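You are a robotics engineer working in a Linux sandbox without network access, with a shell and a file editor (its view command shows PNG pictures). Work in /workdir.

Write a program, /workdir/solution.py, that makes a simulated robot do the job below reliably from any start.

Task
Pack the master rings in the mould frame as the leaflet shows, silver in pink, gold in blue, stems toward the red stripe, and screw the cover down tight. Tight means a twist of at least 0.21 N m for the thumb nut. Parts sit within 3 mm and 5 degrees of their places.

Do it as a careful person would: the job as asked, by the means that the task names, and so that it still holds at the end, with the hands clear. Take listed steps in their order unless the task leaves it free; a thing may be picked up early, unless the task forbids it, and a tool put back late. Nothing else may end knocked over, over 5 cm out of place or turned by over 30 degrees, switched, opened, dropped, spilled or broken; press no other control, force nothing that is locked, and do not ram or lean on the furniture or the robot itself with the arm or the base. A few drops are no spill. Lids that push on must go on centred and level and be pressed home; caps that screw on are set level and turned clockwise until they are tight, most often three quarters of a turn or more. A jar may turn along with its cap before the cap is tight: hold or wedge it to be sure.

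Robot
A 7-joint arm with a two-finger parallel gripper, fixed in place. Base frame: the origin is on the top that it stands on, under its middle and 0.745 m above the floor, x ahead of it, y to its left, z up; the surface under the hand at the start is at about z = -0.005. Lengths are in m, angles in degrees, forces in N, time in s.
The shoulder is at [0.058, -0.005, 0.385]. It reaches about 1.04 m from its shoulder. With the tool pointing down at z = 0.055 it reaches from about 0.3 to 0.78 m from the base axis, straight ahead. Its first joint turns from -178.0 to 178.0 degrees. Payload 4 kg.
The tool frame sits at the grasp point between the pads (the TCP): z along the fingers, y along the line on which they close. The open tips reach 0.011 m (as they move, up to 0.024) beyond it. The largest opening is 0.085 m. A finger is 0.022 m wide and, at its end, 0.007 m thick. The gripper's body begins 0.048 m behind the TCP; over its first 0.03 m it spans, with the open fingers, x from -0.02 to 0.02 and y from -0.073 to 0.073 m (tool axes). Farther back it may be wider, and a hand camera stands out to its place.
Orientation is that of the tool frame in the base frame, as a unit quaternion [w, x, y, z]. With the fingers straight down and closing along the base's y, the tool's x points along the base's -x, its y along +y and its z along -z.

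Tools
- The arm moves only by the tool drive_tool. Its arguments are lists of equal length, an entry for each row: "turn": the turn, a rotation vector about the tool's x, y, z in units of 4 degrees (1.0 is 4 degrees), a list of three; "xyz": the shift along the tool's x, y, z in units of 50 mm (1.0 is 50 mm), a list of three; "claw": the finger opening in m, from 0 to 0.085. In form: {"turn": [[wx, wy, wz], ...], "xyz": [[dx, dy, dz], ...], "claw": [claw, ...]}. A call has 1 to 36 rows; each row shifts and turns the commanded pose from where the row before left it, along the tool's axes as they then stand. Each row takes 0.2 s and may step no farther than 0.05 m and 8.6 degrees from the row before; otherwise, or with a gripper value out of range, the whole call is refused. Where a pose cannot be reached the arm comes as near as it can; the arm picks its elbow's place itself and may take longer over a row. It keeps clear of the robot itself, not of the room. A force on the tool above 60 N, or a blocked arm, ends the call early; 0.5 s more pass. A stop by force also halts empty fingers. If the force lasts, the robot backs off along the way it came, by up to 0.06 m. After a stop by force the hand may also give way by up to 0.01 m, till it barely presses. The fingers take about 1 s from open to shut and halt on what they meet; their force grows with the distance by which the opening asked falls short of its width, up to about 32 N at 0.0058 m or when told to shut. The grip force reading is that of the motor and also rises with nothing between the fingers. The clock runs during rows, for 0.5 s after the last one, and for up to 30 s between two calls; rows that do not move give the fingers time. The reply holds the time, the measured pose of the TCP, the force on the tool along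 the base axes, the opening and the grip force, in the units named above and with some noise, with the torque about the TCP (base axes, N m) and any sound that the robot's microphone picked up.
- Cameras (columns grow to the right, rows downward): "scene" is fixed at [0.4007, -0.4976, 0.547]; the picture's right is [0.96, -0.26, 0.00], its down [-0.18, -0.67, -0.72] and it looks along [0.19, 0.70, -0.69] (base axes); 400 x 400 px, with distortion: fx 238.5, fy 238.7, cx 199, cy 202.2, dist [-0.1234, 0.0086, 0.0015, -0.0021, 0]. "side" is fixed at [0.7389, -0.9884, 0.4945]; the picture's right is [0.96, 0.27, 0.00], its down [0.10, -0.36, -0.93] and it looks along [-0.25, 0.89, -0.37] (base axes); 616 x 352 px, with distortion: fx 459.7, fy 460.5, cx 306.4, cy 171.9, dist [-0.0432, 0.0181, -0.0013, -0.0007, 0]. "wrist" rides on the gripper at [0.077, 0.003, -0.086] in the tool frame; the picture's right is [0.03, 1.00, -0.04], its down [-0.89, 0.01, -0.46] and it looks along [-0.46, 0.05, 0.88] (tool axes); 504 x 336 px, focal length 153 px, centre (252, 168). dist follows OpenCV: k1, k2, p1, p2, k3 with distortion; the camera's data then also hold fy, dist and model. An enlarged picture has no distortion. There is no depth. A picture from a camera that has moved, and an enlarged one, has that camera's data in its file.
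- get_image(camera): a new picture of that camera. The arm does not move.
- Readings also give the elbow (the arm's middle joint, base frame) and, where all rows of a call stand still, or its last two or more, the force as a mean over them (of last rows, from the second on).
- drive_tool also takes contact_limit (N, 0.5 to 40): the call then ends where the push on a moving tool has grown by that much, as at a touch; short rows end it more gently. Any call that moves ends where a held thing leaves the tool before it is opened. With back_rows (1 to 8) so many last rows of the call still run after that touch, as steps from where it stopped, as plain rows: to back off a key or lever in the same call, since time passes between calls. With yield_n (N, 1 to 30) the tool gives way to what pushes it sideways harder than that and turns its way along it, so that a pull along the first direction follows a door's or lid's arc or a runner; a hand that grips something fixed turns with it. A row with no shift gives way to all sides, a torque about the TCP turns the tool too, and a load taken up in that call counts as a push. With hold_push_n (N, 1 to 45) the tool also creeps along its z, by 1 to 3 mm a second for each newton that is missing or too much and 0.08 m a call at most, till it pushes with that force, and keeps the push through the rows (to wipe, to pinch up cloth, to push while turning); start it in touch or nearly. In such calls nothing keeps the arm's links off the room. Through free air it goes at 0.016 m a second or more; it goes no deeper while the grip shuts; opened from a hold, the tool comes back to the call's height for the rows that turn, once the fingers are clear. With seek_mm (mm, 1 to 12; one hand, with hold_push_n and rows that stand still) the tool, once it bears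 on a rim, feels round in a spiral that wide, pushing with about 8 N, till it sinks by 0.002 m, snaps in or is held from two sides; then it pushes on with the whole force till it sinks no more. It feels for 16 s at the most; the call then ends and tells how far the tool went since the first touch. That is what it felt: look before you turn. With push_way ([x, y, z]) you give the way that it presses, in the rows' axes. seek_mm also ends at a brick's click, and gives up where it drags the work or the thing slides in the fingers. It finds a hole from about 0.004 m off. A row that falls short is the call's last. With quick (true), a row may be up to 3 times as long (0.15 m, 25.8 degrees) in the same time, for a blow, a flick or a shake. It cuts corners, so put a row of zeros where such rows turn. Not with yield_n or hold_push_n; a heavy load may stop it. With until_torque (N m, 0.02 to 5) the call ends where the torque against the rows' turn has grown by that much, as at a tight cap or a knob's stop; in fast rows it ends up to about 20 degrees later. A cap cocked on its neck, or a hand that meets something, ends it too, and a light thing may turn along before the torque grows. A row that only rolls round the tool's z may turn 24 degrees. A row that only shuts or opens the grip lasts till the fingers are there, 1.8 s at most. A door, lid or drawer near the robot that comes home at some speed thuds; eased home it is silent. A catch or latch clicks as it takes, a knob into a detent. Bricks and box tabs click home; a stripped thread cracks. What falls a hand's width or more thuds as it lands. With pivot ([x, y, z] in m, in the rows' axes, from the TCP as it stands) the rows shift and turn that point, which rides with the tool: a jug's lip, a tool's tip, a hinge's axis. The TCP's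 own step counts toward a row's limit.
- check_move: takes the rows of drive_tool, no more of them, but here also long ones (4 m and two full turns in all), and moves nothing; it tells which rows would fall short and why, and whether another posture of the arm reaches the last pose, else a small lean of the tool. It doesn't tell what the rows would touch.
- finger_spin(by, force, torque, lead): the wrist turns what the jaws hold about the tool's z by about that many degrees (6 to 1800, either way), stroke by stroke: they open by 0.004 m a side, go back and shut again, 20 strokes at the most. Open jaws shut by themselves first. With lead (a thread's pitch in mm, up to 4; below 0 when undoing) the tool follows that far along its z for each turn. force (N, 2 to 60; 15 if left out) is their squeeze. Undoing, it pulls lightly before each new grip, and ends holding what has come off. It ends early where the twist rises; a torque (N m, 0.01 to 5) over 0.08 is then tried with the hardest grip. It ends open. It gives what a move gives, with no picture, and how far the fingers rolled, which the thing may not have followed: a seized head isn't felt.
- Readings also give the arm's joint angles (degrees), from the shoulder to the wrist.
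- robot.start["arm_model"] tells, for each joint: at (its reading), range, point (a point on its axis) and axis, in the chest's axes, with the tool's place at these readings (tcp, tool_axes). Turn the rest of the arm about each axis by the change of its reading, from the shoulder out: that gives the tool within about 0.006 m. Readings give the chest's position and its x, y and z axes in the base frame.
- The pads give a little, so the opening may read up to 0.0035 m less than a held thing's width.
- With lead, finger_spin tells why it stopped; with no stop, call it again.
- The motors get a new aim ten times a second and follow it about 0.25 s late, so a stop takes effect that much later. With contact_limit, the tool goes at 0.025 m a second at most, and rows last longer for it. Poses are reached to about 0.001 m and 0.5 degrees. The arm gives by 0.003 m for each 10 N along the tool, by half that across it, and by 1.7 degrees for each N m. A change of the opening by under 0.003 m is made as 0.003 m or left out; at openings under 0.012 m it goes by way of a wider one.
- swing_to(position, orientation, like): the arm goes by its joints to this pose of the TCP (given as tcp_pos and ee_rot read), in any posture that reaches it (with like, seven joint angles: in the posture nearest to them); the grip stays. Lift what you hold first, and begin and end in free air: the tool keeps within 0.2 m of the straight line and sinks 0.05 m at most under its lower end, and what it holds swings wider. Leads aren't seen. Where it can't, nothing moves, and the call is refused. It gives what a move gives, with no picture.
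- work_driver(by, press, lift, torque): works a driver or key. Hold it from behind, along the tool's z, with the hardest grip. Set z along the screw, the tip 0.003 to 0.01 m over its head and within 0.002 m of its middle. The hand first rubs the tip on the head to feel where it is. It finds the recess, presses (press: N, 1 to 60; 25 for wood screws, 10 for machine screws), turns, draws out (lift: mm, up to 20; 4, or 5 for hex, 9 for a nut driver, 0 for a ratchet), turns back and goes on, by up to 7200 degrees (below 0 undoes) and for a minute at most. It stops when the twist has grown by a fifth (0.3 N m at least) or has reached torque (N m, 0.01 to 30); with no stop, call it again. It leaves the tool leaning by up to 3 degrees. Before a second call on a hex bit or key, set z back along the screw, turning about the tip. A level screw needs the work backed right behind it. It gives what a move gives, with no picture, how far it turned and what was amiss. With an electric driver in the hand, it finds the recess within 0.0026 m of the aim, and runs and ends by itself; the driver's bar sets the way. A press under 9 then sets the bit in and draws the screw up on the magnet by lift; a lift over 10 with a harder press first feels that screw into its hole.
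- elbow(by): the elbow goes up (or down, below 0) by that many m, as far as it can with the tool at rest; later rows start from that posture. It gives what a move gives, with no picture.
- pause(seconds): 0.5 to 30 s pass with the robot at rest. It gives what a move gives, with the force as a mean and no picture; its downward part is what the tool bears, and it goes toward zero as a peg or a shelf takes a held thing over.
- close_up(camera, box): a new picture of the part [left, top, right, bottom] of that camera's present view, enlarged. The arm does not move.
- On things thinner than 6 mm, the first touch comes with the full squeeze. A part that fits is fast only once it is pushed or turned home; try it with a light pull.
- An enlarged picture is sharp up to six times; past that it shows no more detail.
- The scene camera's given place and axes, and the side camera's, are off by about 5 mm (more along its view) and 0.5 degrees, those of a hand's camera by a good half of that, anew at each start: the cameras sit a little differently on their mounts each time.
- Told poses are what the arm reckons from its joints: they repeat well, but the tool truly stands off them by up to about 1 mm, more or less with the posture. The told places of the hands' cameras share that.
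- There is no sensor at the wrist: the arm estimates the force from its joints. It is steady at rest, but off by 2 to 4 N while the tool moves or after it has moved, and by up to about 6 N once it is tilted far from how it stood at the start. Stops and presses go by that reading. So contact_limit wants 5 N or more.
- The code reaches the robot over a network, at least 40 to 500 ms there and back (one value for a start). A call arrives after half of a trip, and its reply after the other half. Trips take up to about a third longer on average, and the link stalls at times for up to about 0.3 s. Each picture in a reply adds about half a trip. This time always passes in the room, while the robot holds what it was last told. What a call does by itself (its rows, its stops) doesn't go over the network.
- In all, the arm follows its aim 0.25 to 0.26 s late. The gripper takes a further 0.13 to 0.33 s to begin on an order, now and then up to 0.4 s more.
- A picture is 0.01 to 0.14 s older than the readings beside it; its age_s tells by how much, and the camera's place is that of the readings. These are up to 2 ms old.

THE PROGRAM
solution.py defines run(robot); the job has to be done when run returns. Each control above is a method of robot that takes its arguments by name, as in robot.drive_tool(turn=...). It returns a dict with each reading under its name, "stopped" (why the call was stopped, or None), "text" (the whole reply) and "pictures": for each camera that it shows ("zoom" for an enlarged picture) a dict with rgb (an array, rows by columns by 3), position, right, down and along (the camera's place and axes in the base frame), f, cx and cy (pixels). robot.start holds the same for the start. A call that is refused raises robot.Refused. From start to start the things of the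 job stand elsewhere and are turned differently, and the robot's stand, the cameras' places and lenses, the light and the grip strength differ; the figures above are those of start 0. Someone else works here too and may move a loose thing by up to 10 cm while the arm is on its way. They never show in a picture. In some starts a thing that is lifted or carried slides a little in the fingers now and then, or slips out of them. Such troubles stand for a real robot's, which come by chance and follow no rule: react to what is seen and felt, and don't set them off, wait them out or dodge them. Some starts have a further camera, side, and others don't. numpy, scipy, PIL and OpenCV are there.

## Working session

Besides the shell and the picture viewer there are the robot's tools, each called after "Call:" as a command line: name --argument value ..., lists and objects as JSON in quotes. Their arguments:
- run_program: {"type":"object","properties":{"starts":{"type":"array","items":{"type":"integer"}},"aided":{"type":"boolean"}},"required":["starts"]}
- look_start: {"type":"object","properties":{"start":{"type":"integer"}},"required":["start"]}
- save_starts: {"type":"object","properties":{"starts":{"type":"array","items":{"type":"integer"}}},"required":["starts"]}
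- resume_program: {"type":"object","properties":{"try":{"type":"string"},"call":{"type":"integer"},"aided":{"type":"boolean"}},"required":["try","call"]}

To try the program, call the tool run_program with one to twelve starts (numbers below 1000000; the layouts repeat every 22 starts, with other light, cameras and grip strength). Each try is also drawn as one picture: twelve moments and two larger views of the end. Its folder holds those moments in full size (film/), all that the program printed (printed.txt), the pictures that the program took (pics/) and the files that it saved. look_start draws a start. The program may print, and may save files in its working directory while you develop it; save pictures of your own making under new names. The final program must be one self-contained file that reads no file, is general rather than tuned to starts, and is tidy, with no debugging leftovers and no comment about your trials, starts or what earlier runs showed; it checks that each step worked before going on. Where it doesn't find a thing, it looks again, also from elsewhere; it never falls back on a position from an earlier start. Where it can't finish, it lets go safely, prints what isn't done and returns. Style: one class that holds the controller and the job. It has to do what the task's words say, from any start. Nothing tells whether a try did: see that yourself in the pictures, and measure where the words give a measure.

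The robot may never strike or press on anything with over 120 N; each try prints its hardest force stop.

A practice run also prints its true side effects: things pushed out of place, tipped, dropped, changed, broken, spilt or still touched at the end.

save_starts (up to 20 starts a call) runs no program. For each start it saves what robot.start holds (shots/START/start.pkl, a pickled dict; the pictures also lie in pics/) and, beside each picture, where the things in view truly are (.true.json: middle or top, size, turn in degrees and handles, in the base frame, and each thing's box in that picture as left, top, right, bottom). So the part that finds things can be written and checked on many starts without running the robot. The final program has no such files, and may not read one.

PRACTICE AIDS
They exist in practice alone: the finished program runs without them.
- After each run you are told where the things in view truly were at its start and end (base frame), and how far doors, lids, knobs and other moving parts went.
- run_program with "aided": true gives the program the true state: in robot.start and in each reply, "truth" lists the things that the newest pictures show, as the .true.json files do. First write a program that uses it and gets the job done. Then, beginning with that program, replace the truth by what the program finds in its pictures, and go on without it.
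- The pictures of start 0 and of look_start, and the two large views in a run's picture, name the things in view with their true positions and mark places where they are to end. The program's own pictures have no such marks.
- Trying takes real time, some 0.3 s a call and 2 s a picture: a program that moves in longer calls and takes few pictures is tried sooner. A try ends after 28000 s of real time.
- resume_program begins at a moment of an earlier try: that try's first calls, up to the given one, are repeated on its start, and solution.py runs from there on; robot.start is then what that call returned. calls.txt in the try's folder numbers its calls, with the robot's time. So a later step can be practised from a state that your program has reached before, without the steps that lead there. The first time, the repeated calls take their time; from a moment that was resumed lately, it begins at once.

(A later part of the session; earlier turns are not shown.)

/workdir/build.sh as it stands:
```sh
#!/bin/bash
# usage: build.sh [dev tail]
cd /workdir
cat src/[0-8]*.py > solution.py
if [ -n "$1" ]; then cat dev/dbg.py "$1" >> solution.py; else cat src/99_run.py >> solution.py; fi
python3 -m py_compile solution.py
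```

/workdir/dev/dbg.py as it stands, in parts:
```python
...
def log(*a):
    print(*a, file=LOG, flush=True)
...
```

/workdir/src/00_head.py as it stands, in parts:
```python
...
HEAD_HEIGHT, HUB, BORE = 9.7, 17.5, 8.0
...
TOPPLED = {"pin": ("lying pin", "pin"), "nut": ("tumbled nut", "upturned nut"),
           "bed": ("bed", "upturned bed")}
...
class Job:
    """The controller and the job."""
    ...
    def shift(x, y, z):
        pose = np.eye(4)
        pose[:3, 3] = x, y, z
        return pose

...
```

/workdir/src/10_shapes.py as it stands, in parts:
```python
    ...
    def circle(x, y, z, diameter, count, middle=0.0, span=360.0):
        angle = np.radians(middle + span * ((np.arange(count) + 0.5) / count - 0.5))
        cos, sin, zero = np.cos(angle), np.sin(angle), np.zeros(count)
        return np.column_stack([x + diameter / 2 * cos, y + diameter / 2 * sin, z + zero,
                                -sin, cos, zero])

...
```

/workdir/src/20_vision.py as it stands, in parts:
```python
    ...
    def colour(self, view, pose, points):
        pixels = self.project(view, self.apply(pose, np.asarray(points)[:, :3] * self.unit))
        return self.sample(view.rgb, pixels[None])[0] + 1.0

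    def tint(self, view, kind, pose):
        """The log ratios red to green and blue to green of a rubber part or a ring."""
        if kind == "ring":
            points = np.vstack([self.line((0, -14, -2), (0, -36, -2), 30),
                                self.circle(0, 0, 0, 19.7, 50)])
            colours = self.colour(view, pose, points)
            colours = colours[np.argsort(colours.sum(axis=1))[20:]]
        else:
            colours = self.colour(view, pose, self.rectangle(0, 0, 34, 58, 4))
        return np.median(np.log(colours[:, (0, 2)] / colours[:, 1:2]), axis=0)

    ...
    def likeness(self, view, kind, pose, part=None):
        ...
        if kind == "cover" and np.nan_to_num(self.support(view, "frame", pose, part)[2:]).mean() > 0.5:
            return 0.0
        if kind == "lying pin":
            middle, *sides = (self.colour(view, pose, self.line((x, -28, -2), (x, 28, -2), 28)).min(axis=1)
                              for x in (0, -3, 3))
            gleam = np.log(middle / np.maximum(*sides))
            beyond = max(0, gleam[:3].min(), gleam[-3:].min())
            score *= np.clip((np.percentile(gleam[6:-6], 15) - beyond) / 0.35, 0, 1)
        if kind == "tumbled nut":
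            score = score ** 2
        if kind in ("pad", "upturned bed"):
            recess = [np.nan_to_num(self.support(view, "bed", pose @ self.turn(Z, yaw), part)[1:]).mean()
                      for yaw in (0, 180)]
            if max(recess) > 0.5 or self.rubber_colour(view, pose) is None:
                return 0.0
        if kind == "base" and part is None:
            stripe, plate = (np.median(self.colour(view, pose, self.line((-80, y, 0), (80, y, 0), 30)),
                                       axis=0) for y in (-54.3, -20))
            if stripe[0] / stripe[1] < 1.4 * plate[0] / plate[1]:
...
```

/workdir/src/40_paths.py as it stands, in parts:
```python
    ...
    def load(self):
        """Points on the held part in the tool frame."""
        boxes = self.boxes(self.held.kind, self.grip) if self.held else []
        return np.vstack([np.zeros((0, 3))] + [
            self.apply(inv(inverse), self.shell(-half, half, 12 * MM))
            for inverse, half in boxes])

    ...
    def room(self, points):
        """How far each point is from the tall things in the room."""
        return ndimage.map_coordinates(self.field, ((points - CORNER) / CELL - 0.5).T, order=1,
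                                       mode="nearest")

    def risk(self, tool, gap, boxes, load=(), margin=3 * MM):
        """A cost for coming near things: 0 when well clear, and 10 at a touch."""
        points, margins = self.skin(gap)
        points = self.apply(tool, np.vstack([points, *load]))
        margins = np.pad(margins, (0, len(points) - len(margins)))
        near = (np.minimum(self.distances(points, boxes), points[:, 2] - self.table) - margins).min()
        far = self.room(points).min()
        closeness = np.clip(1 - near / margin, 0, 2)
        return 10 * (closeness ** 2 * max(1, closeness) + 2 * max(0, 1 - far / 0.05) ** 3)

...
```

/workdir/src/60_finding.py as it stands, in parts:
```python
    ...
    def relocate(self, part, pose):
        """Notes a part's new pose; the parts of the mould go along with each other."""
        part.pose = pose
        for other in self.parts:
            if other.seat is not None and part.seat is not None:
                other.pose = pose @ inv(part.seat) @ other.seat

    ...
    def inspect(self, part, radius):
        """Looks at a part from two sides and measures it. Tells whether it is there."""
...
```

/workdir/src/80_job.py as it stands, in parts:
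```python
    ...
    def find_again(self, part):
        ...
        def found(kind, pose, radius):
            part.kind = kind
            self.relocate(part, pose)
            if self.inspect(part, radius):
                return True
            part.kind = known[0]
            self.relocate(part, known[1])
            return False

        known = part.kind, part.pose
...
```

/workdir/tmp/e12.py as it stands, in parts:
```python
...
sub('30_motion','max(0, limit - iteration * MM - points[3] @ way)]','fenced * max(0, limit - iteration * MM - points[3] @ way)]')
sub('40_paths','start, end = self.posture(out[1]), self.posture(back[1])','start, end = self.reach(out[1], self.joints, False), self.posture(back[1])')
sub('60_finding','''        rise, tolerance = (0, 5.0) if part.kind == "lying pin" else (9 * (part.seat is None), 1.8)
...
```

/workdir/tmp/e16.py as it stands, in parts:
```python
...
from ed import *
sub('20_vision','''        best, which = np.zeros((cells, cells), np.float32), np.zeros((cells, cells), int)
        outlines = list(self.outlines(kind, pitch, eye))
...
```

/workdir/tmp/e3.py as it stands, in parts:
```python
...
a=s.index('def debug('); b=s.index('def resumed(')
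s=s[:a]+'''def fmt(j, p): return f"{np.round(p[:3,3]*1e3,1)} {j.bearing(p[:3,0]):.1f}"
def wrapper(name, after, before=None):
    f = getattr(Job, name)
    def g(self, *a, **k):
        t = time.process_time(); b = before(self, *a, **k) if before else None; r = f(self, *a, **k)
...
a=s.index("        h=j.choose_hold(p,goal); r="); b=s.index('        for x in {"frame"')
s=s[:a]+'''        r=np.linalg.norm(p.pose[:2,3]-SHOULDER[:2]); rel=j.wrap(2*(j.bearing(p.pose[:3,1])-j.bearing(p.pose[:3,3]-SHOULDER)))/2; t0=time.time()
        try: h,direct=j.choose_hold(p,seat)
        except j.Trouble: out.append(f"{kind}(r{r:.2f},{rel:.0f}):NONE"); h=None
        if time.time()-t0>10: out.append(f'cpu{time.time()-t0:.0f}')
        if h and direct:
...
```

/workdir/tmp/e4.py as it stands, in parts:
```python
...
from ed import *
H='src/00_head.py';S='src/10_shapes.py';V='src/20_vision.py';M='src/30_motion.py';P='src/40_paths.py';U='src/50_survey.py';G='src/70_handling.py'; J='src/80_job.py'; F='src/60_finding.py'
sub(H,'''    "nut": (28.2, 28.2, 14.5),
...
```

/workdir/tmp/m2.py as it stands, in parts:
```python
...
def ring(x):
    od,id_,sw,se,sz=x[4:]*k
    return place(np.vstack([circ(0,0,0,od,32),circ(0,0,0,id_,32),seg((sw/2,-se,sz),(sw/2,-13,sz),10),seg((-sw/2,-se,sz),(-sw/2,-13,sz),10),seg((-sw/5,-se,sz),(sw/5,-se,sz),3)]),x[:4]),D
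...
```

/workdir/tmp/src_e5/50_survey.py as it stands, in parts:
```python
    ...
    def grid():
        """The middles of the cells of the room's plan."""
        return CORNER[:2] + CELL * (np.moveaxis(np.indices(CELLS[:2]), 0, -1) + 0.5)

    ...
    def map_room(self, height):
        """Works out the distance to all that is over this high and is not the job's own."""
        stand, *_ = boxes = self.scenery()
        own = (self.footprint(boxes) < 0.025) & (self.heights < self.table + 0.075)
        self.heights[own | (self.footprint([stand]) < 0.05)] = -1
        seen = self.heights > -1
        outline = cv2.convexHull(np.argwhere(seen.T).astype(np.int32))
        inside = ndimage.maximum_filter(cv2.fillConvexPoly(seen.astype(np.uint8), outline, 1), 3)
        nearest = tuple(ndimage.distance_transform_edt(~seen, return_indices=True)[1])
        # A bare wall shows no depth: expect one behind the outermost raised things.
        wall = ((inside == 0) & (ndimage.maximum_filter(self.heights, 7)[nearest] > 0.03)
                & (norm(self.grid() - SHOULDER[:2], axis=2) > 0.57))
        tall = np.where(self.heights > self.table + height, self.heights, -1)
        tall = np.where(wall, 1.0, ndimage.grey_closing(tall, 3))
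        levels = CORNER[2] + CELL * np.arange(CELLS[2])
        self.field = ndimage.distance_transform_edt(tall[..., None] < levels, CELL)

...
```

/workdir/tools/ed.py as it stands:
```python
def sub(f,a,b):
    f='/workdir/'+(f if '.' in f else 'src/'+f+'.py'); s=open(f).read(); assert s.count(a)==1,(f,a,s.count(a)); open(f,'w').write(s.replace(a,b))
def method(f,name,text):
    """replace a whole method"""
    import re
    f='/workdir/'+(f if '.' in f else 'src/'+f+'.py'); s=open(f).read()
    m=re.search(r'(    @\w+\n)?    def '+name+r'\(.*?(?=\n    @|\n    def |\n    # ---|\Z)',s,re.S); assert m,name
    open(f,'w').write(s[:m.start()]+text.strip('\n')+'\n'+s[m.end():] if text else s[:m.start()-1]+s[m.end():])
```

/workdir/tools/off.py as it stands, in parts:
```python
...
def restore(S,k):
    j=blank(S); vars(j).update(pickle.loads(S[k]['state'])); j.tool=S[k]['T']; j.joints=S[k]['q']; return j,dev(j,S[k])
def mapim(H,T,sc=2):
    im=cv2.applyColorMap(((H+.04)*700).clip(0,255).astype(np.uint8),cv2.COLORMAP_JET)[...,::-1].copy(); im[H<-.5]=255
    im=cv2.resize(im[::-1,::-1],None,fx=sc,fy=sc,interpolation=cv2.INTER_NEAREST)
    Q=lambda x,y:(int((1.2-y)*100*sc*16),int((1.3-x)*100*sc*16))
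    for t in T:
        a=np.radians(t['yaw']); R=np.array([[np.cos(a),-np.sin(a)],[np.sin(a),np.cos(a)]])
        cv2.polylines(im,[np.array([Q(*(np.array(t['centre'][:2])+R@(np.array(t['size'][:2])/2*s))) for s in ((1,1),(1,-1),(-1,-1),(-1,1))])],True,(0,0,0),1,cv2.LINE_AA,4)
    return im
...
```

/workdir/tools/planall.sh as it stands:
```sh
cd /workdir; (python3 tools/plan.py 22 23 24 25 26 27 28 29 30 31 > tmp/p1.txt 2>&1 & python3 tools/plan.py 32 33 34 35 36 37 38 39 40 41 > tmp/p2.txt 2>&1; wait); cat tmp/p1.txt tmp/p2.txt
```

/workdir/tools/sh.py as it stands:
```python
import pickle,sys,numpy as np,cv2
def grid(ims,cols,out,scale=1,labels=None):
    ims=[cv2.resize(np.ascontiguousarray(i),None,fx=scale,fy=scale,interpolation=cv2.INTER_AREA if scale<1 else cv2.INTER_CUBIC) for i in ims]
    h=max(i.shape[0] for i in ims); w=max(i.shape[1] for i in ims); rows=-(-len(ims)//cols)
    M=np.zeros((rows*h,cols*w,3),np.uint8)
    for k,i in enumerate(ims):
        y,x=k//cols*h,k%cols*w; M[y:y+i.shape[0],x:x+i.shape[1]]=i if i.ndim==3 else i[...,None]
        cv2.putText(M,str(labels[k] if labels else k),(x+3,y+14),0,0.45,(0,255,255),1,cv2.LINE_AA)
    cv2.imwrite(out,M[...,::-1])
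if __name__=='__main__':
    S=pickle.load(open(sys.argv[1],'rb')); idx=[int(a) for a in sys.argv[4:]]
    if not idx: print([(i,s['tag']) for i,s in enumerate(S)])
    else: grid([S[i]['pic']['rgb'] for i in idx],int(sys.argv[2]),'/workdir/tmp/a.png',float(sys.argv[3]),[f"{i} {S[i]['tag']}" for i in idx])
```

Call:
resume_program --try "031_start47" --call 367 --aided true

```text
start 47: the program ran to its end; ended at 1261 s after 501 calls; force stops 0; side effects: none; picture: runs/045_start47/film.png
truly, at the start (base frame, m): mould clamp base middle [0.351, 0.073, 0.025], turned -127.0 degrees; double mould frame middle [0.483, 0.301, 0.007], turned -130.0 degrees; cover plate middle [0.122, -0.146, 0.011], turned 28.0 degrees; guide pin middle [0.385, -0.161, 0.021], turned 63.0 degrees; rubber bed middle [0.718, 0.256, 0.003], turned 107.0 degrees; master ring middle [0.482, -0.023, 0.019], turned -151.0 degrees; rubber pad middle [0.745, 0.14, 0.013], turned -105.0 degrees; guide pin middle [0.357, -0.187, 0.021], turned -40.0 degrees; rubber bed middle [0.285, 0.244, 0.003], turned 159.0 degrees; master ring middle [0.534, 0.003, 0.019], turned -154.0 degrees; rubber pad middle [0.217, -0.255, 0.013], turned -135.0 degrees; thumb nut middle [0.431, -0.117, 0.005], turned 47.0 degrees; thumb nut middle [0.242, -0.324, 0.005], turned -16.0 degrees
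truly, at the end (base frame, m): mould clamp base middle [0.351, 0.073, 0.025], turned -127.0 degrees; double mould frame middle [0.352, 0.073, 0.02], turned 53.0 degrees; cover plate middle [0.122, -0.146, 0.011], turned 28.0 degrees; guide pin middle [0.381, 0.051, 0.023], turned -34.0 degrees; rubber bed middle [0.718, 0.256, 0.003], turned 107.0 degrees; master ring middle [0.482, -0.023, 0.019], turned -151.0 degrees; rubber pad middle [0.745, 0.14, 0.013], turned -105.0 degrees; guide pin middle [0.322, 0.095, 0.023], turned 56.0 degrees; rubber bed middle [0.285, 0.244, 0.003], turned 159.0 degrees; master ring middle [0.534, 0.003, 0.019], turned -154.0 degrees; rubber pad middle [0.217, -0.255, 0.013], turned -135.0 degrees; thumb nut middle [0.444, 0.17, 0.012], turned -88.0 degrees; thumb nut middle [0.242, -0.324, 0.005], turned -16.0 degrees; leaflet middle [0.614, -0.148, 0.125], turned -139.0 degrees; ring rest middle [0.514, -0.022, 0.009], turned -154.0 degrees
the nut slipped out of the fingers
True nut
   b nut [-232.1  -32.9   -6. ] 174 0   b nut [381.7 154.4  -6. ] 111 0 | z 127.4 gap 0.0328 [-3.3, -2.9, 0.7]
   b nut [-133.2   13.9    1. ] 39 90   b nut [381.7 154.4  -6. ] 111 0 | z 118.3 gap 0.0333 [-2.6, 0.0, 1.0]
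the hand did not arrive (it fell short)
the hand did not arrive (it fell short)
the hand did not arrive (it fell short)
the hand did not arrive (it fell short)
the hand did not arrive (it fell short)
the hand did not arrive (it fell short)
the hand did not arrive (it fell short)
the hand did not arrive (it fell short)
the hand did not arrive (it fell short)
real 639 cpu 254 MB 334
```

```bash
cd /workdir && L=runs/045_start47/log.txt; n=$(grep -n 'did not arrive' $L | head -1 | cut -d: -f1); sed -n "$((n-14)),$((n+8))p" $L | cut -c1-210; grep -c . $L; grep TROUBLE $L
```

```text
#717 t971.5 find_again/inspect/face/try_travel 6  [434.1 128.3 120.8] q [ 20  38   2 117  -2  25  52] F [-0.4, -1.1, 0.3] M [-0.04, 0.05, 0.13] gap 33.3 0.0 
#718 shot 109 find_again/inspect/sight/look
DBG sight upturned nut None r0.030 NONE TRUE [0.7 1.9 9.1] yaw 0.0 tilt 90/0 cpu 0.2
#719 t972.8 find_again/inspect/face/try_travel 2  [434.3 127.8 121. ] q [ 20  38   2 117  -2  25  52] F [-0.5, -1.1, 0.4] M [-0.06, 0.02, 0.12] gap 33.3 0.0 
#720 t974.9 find_again/inspect/face/try_travel/swing 0  [465.   34.2 102. ] q [ -6  40  -9 128   8  -2  61] F [-1.1, -0.3, -0.3] M [-0.08, 0.14, -0.03] gap 33.3 0.0 
#721 t976.0 find_again/inspect/face/try_travel/swing/rest 0 {'seconds': 0.5} [465.3  34.7 102.1] q [ -6  40  -9 128   8  -2  61] F [-1.5, -1.1, -0.4] M [0.05, 0.06, 0.0] gap 33.3 0.1 
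#722 t976.9 find_again/inspect/face/try_travel 2  [464.8  33.8 101.1] q [ -7  40  -9 129   8  -2  61] F [-0.4, -0.8, 1.5] M [-0.06, 0.17, 0.05] gap 33.3 0.1 
#723 shot 110 find_again/inspect/sight/look
DBG sight upturned nut None r0.030 NONE TRUE [0.7 1.9 9.1] yaw 0.0 tilt 90/0 cpu 0.2
#724 t983.0 find_again/inspect/face/try_travel 14  [465.8  35.5 463. ] q [-24   4 -26  94  -5  68  68] F [-1.4, -0.6, -1.5] M [0.02, -0.14, -0.07] gap 33.3 0.2 
#725 t987.6 find_again/inspect/face/try_travel/swing 0  [634.6 -73.8 500.9] q [-18  27 -10  57  -4  82 -10] F [-1.9, 0.4, 0.6] M [-0.19, 0.06, 0.06] gap 33.3 0.0 
#726 t992.4 find_again/inspect/face/try_travel/swing 0  [ 740.3 -169.9  461.4] q [-14  51   4  18  -4  96 -88] F [-2.2, -1.6, 0.0] M [0.07, -0.11, 0.13] gap 33.3 0.2 
#727 t993.4 find_again/inspect/face/try_travel/swing/rest 0 {'seconds': 0.5} [ 740.3 -169.8  461.7] q [-14  51   4  18  -4  96 -88] F [-2.2, -1.6, -0.1] M [0.06, -0.12, 0.12] gap 33.3 0.1 
#728 t995.0 find_again/inspect/face/try_travel 5  [ 748.6 -167.2  349.5] q [-14  46   0  49   0  67 -90] F [-9.2, 5.5, 9.8] M [-0.67, -0.82, 0.32] gap 33.9 2.3 
DBG TROUBLE the hand did not arrive (it fell short) run/find_again/inspect/face/try_travel/arrive
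#729 t996.9 withdraw/set_claw 2  [ 748.5 -167.2  349.2] q [-14  46   0  49   0  67 -90] F [0.0, -1.9, 0.7] M [0.19, 0.15, 0.05] gap 39.2 0.1 
#730 t997.7 withdraw/lift 1  [ 748.5 -167.2  349.3] q [-14  46   0  49   0  67 -90] F [0.0, -1.9, 0.6] M [0.18, 0.13, 0.04] gap 39.2 0.0 
#731 t998.6 withdraw/set_claw 2  [ 748.5 -167.2  349.3] q [-14  46   0  49   0  67 -90] F [0.1, -1.9, 0.6] M [0.19, 0.15, 0.05] gap 39.2 0.0 
#732 t999.4 withdraw/lift 1  [ 748.5 -167.2  349.3] q [-14  46   0  49   0  67 -90] F [0.0, -1.9, 0.6] M [0.21, 0.15, 0.04] gap 39.2 0.0 
#733 t1003.9 find_again/inspect/face/try_travel 2  [ 748.5 -167.2  349.3] q [-14  46   0  49   0  67 -90] F [0.0, -1.9, 0.6] M [0.19, 0.14, 0.05] gap 39.2 0.0 
#734 t1006.5 find_again/inspect/face/try_travel/swing 0  [770.   42.  346.2] q [  7  39  -1  69  16  45 -75] F [-0.7, -2.3, -1.5] M [0.06, 0.01, 0.19] gap 39.2 0.1 
#735 t1007.6 find_again/inspect/face/try_travel/swing/rest 0 {'seconds': 0.5} [770.   42.1 346.2] q [  7  39  -1  69  16  45 -75] F [-0.8, -2.3, -1.5] M [0.07, -0.01, 0.19] gap 39.2 0.0 
#736 t1009.5 find_again/inspect/face/try_travel 3  [770.   44.2 305.7] q [  8  41   1  72  17  40 -77] F [-1.5, -0.7, -0.4] M [0.0, -0.12, 0.08] gap 39.2 0.0 
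594
DBG TROUBLE the nut slipped out of the fingers run/pick/lift/move/follow/note
DBG TROUBLE the hand did not arrive (it fell short) run/find_again/inspect/face/try_travel/arrive
DBG TROUBLE the hand did not arrive (it fell short) run/find_again/inspect/face/try_travel/arrive
DBG TROUBLE the hand did not arrive (it fell short) run/find_again/inspect/face/try_travel/arrive
DBG TROUBLE the hand did not arrive (it fell short) run/find_again/inspect/face/try_travel/arrive
DBG TROUBLE the hand did not arrive (it fell short) run/find_again/inspect/face/try_travel/arrive
DBG TROUBLE the hand did not arrive (it fell short) run/find_again/inspect/face/try_travel/arrive
DBG TROUBLE the hand did not arrive (it fell short) run/find_again/inspect/face/try_travel/arrive
DBG TROUBLE the hand did not arrive (it fell short) run/find_again/inspect/face/try_travel/arrive
DBG TROUBLE the hand did not arrive (it fell short) run/find_again/inspect/face/try_travel/arrive
```

```bash
cd /workdir && L=runs/045_start47/log.txt; grep -A1 ' shot ' $L | grep -v '^--' | paste - - | awk '{$1="";$2="";$4="";print}' | grep 'DBG sight' | cut -c1-120 | sed -n '7,48p'; grep -B1 TROUBLE $L | grep '^#' | cut -c1-150; grep -E 'sight .*r0.030' $L | cut -c1-100 | head -12
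```

```text
  6  DBG sight nut None r0.020 [466.7 277.8 14.7] 0.0 [0.92 1. ] cpu 0.0
  7  DBG sight nut None r0.020 [467.8 278.1 14.8] 0.0 [0.92 1. ] cpu 0.0
  9  DBG sight nut None r0.015 [466.5 277.6 13.1] 0.0 [0.98 1. ] cpu 0.0
  10  DBG sight nut None r0.015 [466.4 277.7 14.4] 0.0 [0.93 1. ] cpu 0.0
  12  DBG sight tumbled nut None r0.050 NONE TRUE [ 86.5 -29.9 6.7] yaw 0.0 tilt 90/0 cpu 0.2
  13  DBG sight tumbled nut None r0.050 NONE TRUE [ 86.5 -29.9 6.7] yaw 0.0 tilt 90/0 cpu 0.5
  14  DBG sight upturned nut None r0.050 NONE TRUE [ 86.5 -29.9 9.1] yaw 0.0 tilt 90/0 cpu 0.1
  15  DBG sight upturned nut None r0.050 NONE TRUE [ 86.5 -29.9 9.1] yaw 0.0 tilt 90/0 cpu 0.1
  16  DBG sight tumbled nut None r0.050 NONE TRUE [ 86.5 -29.9 -7.2] yaw 0.0 tilt 90/0 cpu 0.2
  17  DBG sight tumbled nut None r0.050 NONE TRUE [ 86.5 -29.9 -7.2] yaw 0.0 tilt 90/0 cpu 0.5
  18  DBG sight upturned nut None r0.050 NONE TRUE [ 86.5 -29.9 -4.8] yaw 0.0 tilt 90/0 cpu 0.1
  19  DBG sight upturned nut None r0.050 NONE TRUE [ 86.5 -29.9 -4.8] yaw 0.0 tilt 90/0 cpu 0.1
  20  DBG sight tumbled nut None r0.050 NONE TRUE [ 86.5 -29.9 -23.1] yaw 0.0 tilt 90/0 cpu 0.2
  21  DBG sight tumbled nut None r0.050 NONE TRUE [ 86.5 -29.9 -23.1] yaw 0.0 tilt 90/0 cpu 0.5
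  22  DBG sight upturned nut None r0.050 NONE TRUE [ 86.5 -29.9 -20.7] yaw 0.0 tilt 90/0 cpu 0.1
  23  DBG sight upturned nut None r0.050 NONE TRUE [ 86.5 -29.9 -20.7] yaw 0.0 tilt 90/0 cpu 0.1
  24  DBG sight nut None r0.050 NONE TRUE [ 71.2 30.2 -58.8] yaw 0.0 tilt 90/110 cpu 0.1
  25  DBG sight nut None r0.050 NONE TRUE [ 71.2 30.2 -58.8] yaw 0.0 tilt 90/110 cpu 0.1
  26  DBG sight tumbled nut None r0.140 [393.1 156.9 3.8] -26.4 [0.97] cpu 1.7
  27  DBG sight tumbled nut None r0.020 [390.9 160.4 7.3] -28.9 [0.84] cpu 0.6
  28  DBG sight upturned nut None r0.140 NONE TRUE [ 86.5 -29.9 9.1] yaw 0.0 tilt 90/0 cpu 0.2
  29  DBG sight upturned nut None r0.140 NONE TRUE [ 86.5 -29.9 9.1] yaw 0.0 tilt 90/0 cpu 0.3
  30  DBG sight tumbled nut None r0.140 NONE TRUE [ 86.5 -29.9 -7.2] yaw 0.0 tilt 90/0 cpu 2.0
  31  DBG sight tumbled nut None r0.140 [396.3 155.8 16. ] -31.1 [0.84] cpu 2.0
  32  DBG sight tumbled nut None r0.020 NONE TRUE [21.1 20.2 47.8] yaw 0.0 tilt 90/96 cpu 0.5
  33  DBG sight upturned nut None r0.140 NONE TRUE [ 86.5 -29.9 -4.8] yaw 0.0 tilt 90/0 cpu 0.2
  34  DBG sight upturned nut None r0.140 [383.2 182.2 20. ] -63.5 [0.69 1. ] cpu 0.3
  35  DBG sight upturned nut None r0.020 NONE TRUE [ 37.2 43.6 -20.2] yaw 0.0 tilt 90/50 cpu 0.1
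  36  DBG sight tumbled nut None r0.140 [352.5 135.9 58.2] -124.7 [0.85] cpu 2.3
  37  DBG sight tumbled nut None r0.020 NONE TRUE [-24. 93.2 56.3] yaw 0.0 tilt 90/87 cpu 0.7
  38  DBG sight tumbled nut None r0.020 NONE TRUE [-24. 93.2 56.3] yaw 0.0 tilt 90/87 cpu 0.6
  39  DBG sight upturned nut None r0.140 NONE TRUE [ 86.5 -29.9 -20.7] yaw 0.0 tilt 90/0 cpu 0.3
  40  DBG sight upturned nut None r0.140 NONE TRUE [ 86.5 -29.9 -20.7] yaw 0.0 tilt 90/0 cpu 0.3
  41  DBG sight nut None r0.140 NONE TRUE [ 71.2 30.2 -58.8] yaw 0.0 tilt 90/110 cpu 0.3
  42  DBG sight nut None r0.140 NONE TRUE [ 71.2 30.2 -58.8] yaw 0.0 tilt 90/110 cpu 0.3
#410 t576.7 pick/lift 5  [457.6 280.   63. ] q [ 64  64   5 126 -52 -52 -14] F [-1.4, 0.1, 0.8] M [-0.14, 0.14, -0.03] gap 0.0 10.5 stopped in row 5: 
#728 t995.0 find_again/inspect/face/try_travel 5  [ 748.6 -167.2  349.5] q [-14  46   0  49   0  67 -90] F [-9.2, 5.5, 9.8] M [-0.67, -0.82, 0.32] gap
#754 t1045.5 find_again/inspect/face/try_travel 5  [ 748.3 -167.3  368.7] q [-13  46   1  46   0  71 -89] F [-10.9, 4.4, 8.9] M [-0.57, -1.02, 0.23] g
#770 t1076.3 find_again/inspect/face/try_travel 5  [ 747.8 -165.3  347.1] q [-14  47   0  48   0  69 -89] F [-8.8, 6.7, 8.6] M [-0.36, -0.51, 0.39] ga
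#786 t1106.8 find_again/inspect/face/try_travel 5  [ 748.1 -164.8  347.1] q [-13  47   0  48   0  69 -89] F [-7.6, 8.1, 6.7] M [-0.52, -0.35, 0.38] ga
#802 t1137.2 find_again/inspect/face/try_travel 5  [ 748.8 -164.3  347.4] q [-14  47   0  48   0  69 -89] F [-8.3, 7.5, 8.9] M [-0.41, -0.41, 0.37] ga
#818 t1167.9 find_again/inspect/face/try_travel 5  [ 748.  -165.2  348.4] q [-13  47   0  48   0  69 -89] F [-13.1, 7.5, 9.3] M [-0.4, -0.95, 0.5] gap
#834 t1198.1 find_again/inspect/face/try_travel 5  [ 747.9 -165.2  347. ] q [-13  47   0  48   0  69 -89] F [-8.5, 7.8, 8.1] M [-0.67, -0.53, 0.32] ga
#850 t1228.4 find_again/inspect/face/try_travel 5  [ 748.6 -165.   348.2] q [-13  47   0  48   0  69 -89] F [-12.1, 9.4, 10.2] M [-0.65, -0.67, 0.27] 
#866 t1259.0 find_again/inspect/face/try_travel 5  [ 747.7 -165.   347.7] q [-14  47   0  48   0  69 -89] F [-8.5, 6.6, 8.1] M [-0.31, -0.65, 0.41] ga
DBG sight tumbled nut None r0.030 NONE TRUE [-76.   36.2 334.3] yaw 0.0 tilt 90/103 cpu 0.2
DBG sight tumbled nut None r0.030 NONE TRUE [-76.   36.2 334.3] yaw 0.0 tilt 90/103 cpu 0.2
DBG sight tumbled nut None r0.030 NONE TRUE [ 1.7  0.1 -0.1] yaw 0.0 tilt 0/9 cpu 0.0
DBG sight tumbled nut None r0.030 NONE TRUE [ 1.7  0.1 -0.1] yaw 0.0 tilt 0/9 cpu 0.8
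DBG sight tumbled nut None r0.030 [281.2  64.1  12.8] -40.9 [0.79] cpu 0.7
DBG sight tumbled nut None r0.030 [285.4  79.4  33.9] 143.8 [0.81] cpu 0.6
DBG sight upturned nut None r0.030 NONE TRUE [0.7 1.9 9.1] yaw 0.0 tilt 90/0 cpu 0.2
DBG sight upturned nut None r0.030 NONE TRUE [0.7 1.9 9.1] yaw 0.0 tilt 90/0 cpu 0.2
```

View /workdir/runs/045_start47/film.png

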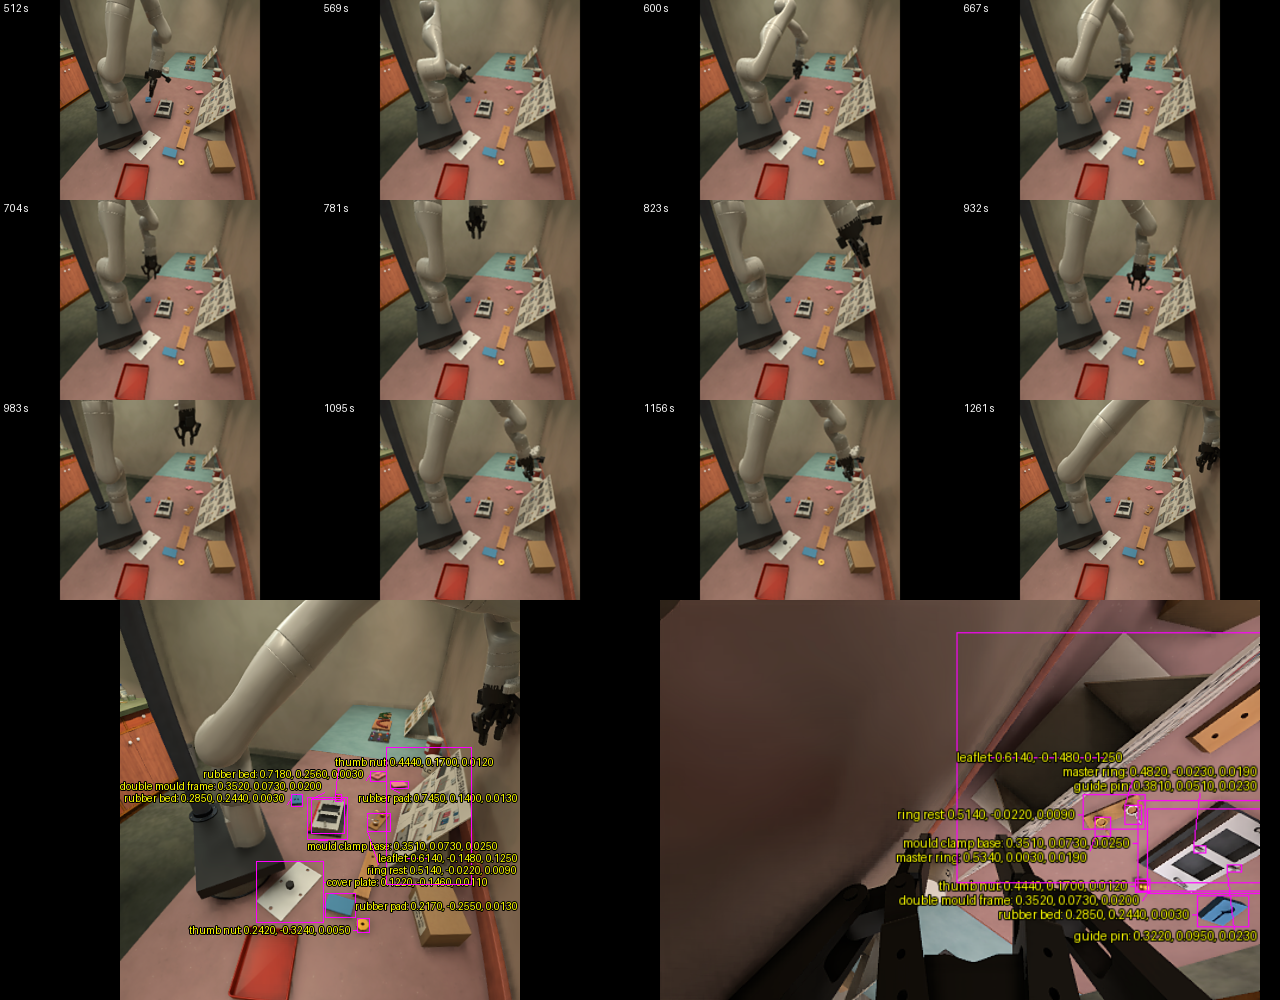

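```bash
cd /workdir && cat > tmp/m.py <<'E'
import sys,re; sys.path.insert(0,'/workdir/tools')
from off import *
ims=[];lab=[]
for run in sorted(glob.glob('/workdir/runs/03[145]_*')):
    if run.endswith(('035_start58','035_start59','035_start60','035_start61')): continue
    P=pickle.load(open(run+'/states.pkl','rb')); j=Job(SimpleNamespace(start=P['start'])); st=P['states']
    s=st[max(st)] if isinstance(st,dict) else st[-1]
    vars(j).update(pickle.loads(s)); j.heights=P['heights'].copy(); j.map_room(.03)
    im=mapim(P['heights'],P['start']['truth'],2); w=cv2.resize((j.field[:,:,50]==0)[::-1,::-1].astype(np.uint8),None,fx=2,fy=2,interpolation=0)>0
    im[w]=im[w]*.6; ims.append(im[:330]); lab.append(run[-2:])
grid(ims,4,'/workdir/tmp/a.png',1,lab)
E
python3 tmp/m.py
```

```text
(no output)
```

View /workdir/tmp/a.png

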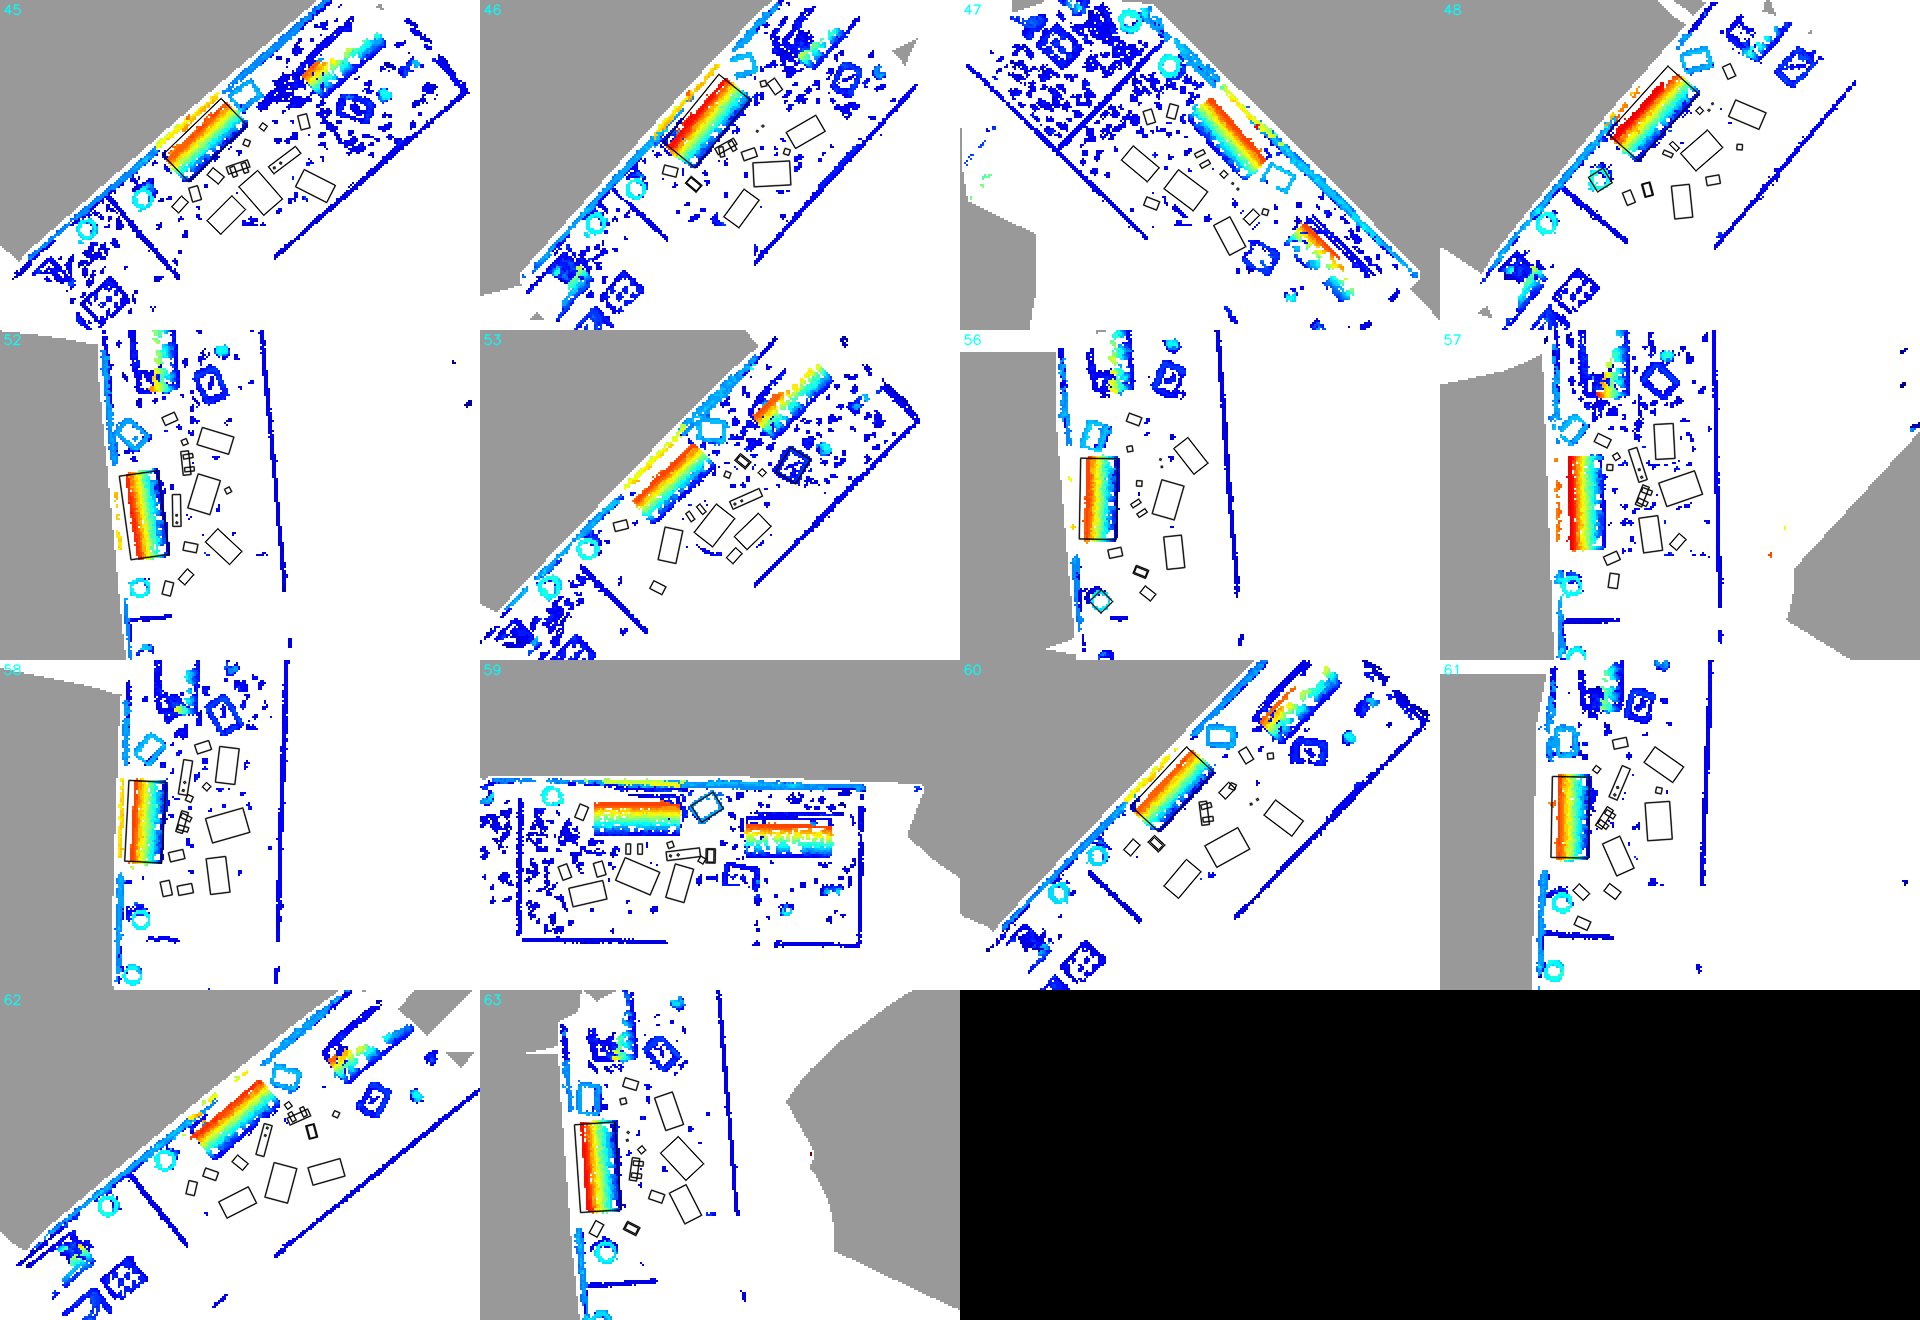

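```bash
cd /workdir && export OMP_NUM_THREADS=1; ./build.sh; sh tools/planall.sh > tmp/plan_before.txt; python3 - <<'E'
import sys; sys.path.insert(0,'/workdir/tools')
from ed import *
sub('40_paths','far = self.room(points).min()\n','far = self.room(points).min() - margin\n')
sub('40_paths','1 - far / 0.05)','1 - far / 0.04)')
sub('50_survey','inside = ndimage.maximum_filter(cv2.fillConvexPoly(seen.astype(np.uint8), outline, 1), 3)','inside = cv2.fillConvexPoly(seen.astype(np.uint8), outline, 1)')
sub('20_vision','''        if kind == "tumbled nut":
            score = score ** 2
''','''        if kind in TOPPLED["nut"]:
            red, blue = self.tint(view, "nut", pose)
            brass = -0.1 < red < 0.7 and blue < -0.25 - red
            score = brass * score ** (2 if kind == "tumbled nut" else 1)
''')
sub('20_vision','of a rubber part or a ring."""','of a ring, a nut or a rubber part."""')
sub('20_vision','''[20:]]
        else:''','''[20:]]
        elif kind == "nut":
            colours = self.colour(view, pose, self.circle(0, 0, -HEAD_HEIGHT / 3, HUB + 3, 40))
        else:''')
sub('80_job','''            part.kind = kind
            self.relocate(part, pose)
            if self.inspect(part, radius):
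                return True
            part.kind = known[0]
            self.relocate(part, known[1])
            return False
''','''            part.kind, there = kind, False
            self.relocate(part, pose)
            try:
                there = self.inspect(part, radius)
            finally:
                if not there:
                    part.kind = known[0]
                    self.relocate(part, known[1])
            return there
''')
E
./build.sh; sh tools/planall.sh > tmp/plan_after.txt; wc tmp/plan_*.txt; diff tmp/plan_before.txt tmp/plan_after.txt | cut -c1-260 | head -40
cat > tmp/un.py <<'E'
import sys,re; sys.path.insert(0,'/workdir/tools')
from off import *
from multiprocessing import Pool
def one(run):
    L=open(run+'/log.txt').read(); ks=[(int(m[1]),np.array(m[2].split(),float)*1e-3) for m in re.finditer(r'shot (\d+) .*\nDBG sight nut None r[\d.]+ \[([^\]]*)\]',L)]
    S=pickle.load(open(run+'/shots.pkl','rb')); out=[]
    for k,p in ks[:24]:
        j,v=restore(S,k)
        if any(t['name']=='thumb nut' and np.linalg.norm(np.array(t['centre'][:2])-p[:2])<.008 for t in S[k]['truth']): out.append(j.tint(v,'nut',j.shift(*p)))
    out=np.array(out)
    return f'{run[-11:]} {len(out)} red {out[:,0].min():.2f} {out[:,0].max():.2f} blue {out[:,1].min():.2f} {out[:,1].max():.2f} sum {np.sort(out.sum(1))[-3:]}'
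with Pool(3) as p:
    for o in p.imap(one,sorted(glob.glob('/workdir/runs/03[14]_*'))): print(o)
E
python3 tmp/un.py
```

```text
  10   44  646 tmp/plan_after.txt
  10   44  646 tmp/plan_before.txt
  20   88 1292 total
031_start45 16 red 0.00 0.16 blue -0.83 -0.43 sum [-0.526 -0.439 -0.423]
031_start46 16 red -0.01 0.26 blue -0.67 -0.33 sum [-0.372 -0.37  -0.338]
031_start47 16 red 0.00 0.42 blue -1.46 -0.07 sum [-0.263 -0.179 -0.069]
031_start48 16 red -0.06 0.21 blue -1.02 -0.27 sum [-0.467 -0.463 -0.329]
031_start52 16 red 0.00 0.19 blue -1.08 -0.24 sum [-0.481 -0.405 -0.243]
031_start53 12 red 0.00 0.25 blue -0.96 -0.02 sum [-0.607 -0.401 -0.024]
034_start56 19 red 0.04 0.27 blue -0.82 -0.42 sum [-0.457 -0.429 -0.381]
034_start57 16 red 0.00 0.24 blue -0.84 -0.20 sum [-0.42  -0.402 -0.203]
034_start58 4 red 0.09 0.19 blue -0.81 -0.56 sum [-0.606 -0.558 -0.473]
034_start59 4 red -0.04 0.17 blue -0.86 -0.37 sum [-0.645 -0.48  -0.414]
034_start60 4 red -0.06 0.20 blue -0.89 -0.02 sum [-0.576 -0.293 -0.075]
034_start61 4 red 0.00 0.23 blue -0.73 -0.31 sum [-0.501 -0.404 -0.309]
```

```bash
cd /workdir && cat tmp/plan_after.txt | head -6; cat tools/plan.py
```

```text
Traceback (most recent call last):
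  File "/workdir/tools/plan.py", line 3, in <module>
    S0=pickle.load(open('/workdir/runs/015_start23/shots.pkl','rb'))[:1]
                   ~~~~^^^^^^^^^^^^^^^^^^^^^^^^^^^^^^^^^^^^^^^^^^^^
FileNotFoundError: [Errno 2] No such file or directory: '/workdir/runs/015_start23/shots.pkl'
Traceback (most recent call last):
import sys; sys.path.insert(0,'/workdir/tools')
from off import *
S0=pickle.load(open('/workdir/runs/015_start23/shots.pkl','rb'))[:1]
Job.debug=lambda *a: None
def world(n):
    T=pickle.load(open(f'/workdir/data/truth{n}.pkl','rb')); j=blank(S0)
    b=next(t for t in T if t['name']==NAME['base']); j.unit=b['size'][0]/184; j.table=b['centre'][2]-b['size'][2]/2
    kinds={v:k for k,v in NAME.items()}; H=np.full(CELLS[:2],-1.0); G=j.grid()
    H[np.linalg.norm(G,axis=2)>1.15]=0
    for t in T:
        k=kinds.get(t['name']); top=t['centre'][2]+t['size'][2]/2
        if k:
            top-={'base':STUD_HEIGHT,'cover':KNOB_HEIGHT}.get(k,0)*j.unit
            j.parts.append(j.new_part(k,j.shift(*txy(t),top)@j.turn(Z,t['yaw'])))
        else:
            h=np.array(t['size'])/2; B=j.box(j.shift(*t['centre'])@j.turn(Z,t['yaw']),-h,h); m=j.footprint([B])<=0.002; H[m]=top
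            if t['name']=='leaflet': H[m]=np.minimum(top,(j.apply(B[0],np.c_[G[m],H[m]])[:,1]+h[1])*2.2)
    j.base=j.every('base')[0]; j.base.seat=np.eye(4); j.heights=H
    for part in j.every("ring") + j.every("pad"):
        x, y, height = np.divide(SIZE[part.kind], (2, 2, 1)) * j.unit
        j.rests.append(j.box(part.pose, (-x, -y, j.table - part.pose[2, 3]), (x, y, -height)))
    j.map_room(0.03); return j,T
SEATS=[('pin',(0,PIN_Y,31.2)),('pin',(0,-PIN_Y,31.2)),('frame',(0,0,18.4)),('bed',(-WINDOW_X,0,11.5)),('bed',(WINDOW_X,0,11.5)),('ring',(-WINDOW_X,RECESS_Y,11.5)),('ring',(WINDOW_X,RECESS_Y,11.5)),('pad',(-WINDOW_X,0,18.1)),('pad',(WINDOW_X,0,18.1)),('cover',(0,0,23)),('nut',(STUD_X,0,46.5)),('nut',(-STUD_X,0,46.5))]
def desc(j,h): return f"t{np.degrees(np.arcsin(h.pose[2,0])):.0f}"
if __name__=='__main__':
  for n in map(int,sys.argv[1:]):
    j,T=world(n); out=[]
    for kind,seat in SEATS:
        ps=[p for p in j.every(kind) if p.seat is None]
        if not ps: out.append(kind+':absent'); continue
        p=ps[0]; seat=j.shift(*np.multiply(seat,j.unit)); goal=j.above(j.base.pose@seat,ENTRY[kind][1]*j.unit)
        r=np.linalg.norm(p.pose[:2,3]-SHOULDER[:2]); rel=j.wrap(2*(j.bearing(p.pose[:3,1])-j.bearing(p.pose[:3,3]-SHOULDER)))/2; t0=time.time()
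        try: h,direct=j.choose_hold(p,seat)
        except j.Trouble: out.append(f"{kind}(r{r:.2f},{rel:.0f}):NONE"); h=None
        if time.time()-t0>10: out.append(f'cpu{time.time()-t0:.0f}')
        if h and direct:
            a=j.effort(p.pose@h.pose,h.opening,j.scenery(),.04); b=j.best_turn(kind,seat,h.grip,h.width,j.scenery([p]))[1]
            if a>4 or b>6 or abs(h.pose[2,0])>.3: out.append(f"{kind}(r{r:.2f},{rel:.0f}):{desc(j,h)} {a:.0f}/{b:.0f}")
        elif h:
            out.append(f"{kind}(r{r:.2f},{rel:.0f}):RELAY {desc(j,h)} {j.effort(p.pose@h.pose,h.opening,j.scenery(),.04):.0f}")
            j.held,j.grip,j.tool,j.gap=p,h.grip,p.pose@h.pose,h.width
            c=j.clearing(); j.held=None
            if c is None: out.append('NO SPOT')
            else: p.pose=c; h,direct=j.choose_hold(p,seat); out.append(f"-> r{np.linalg.norm(p.pose[:2,3]-SHOULDER[:2]):.2f} {desc(j,h)} {'' if direct else 'AGAIN'}")
        for x in {"frame": (-50, -25, 0, 25, 50), "bed": (0,)}.get(p.kind, ()): j.vacated.append(j.apply(p.pose, X * x * j.unit)[:2])
        p.pose,p.seat=j.base.pose@seat,seat
        if kind=='nut':
            try: hs=j.stroke_plan(p); out+=[f"stroke {len(hs)} {desc(j,hs[0])}"]*(len(hs)<25)
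            except j.Trouble: out.append('NO STROKE')
    print(n%22,'; '.join(out),flush=True)
```

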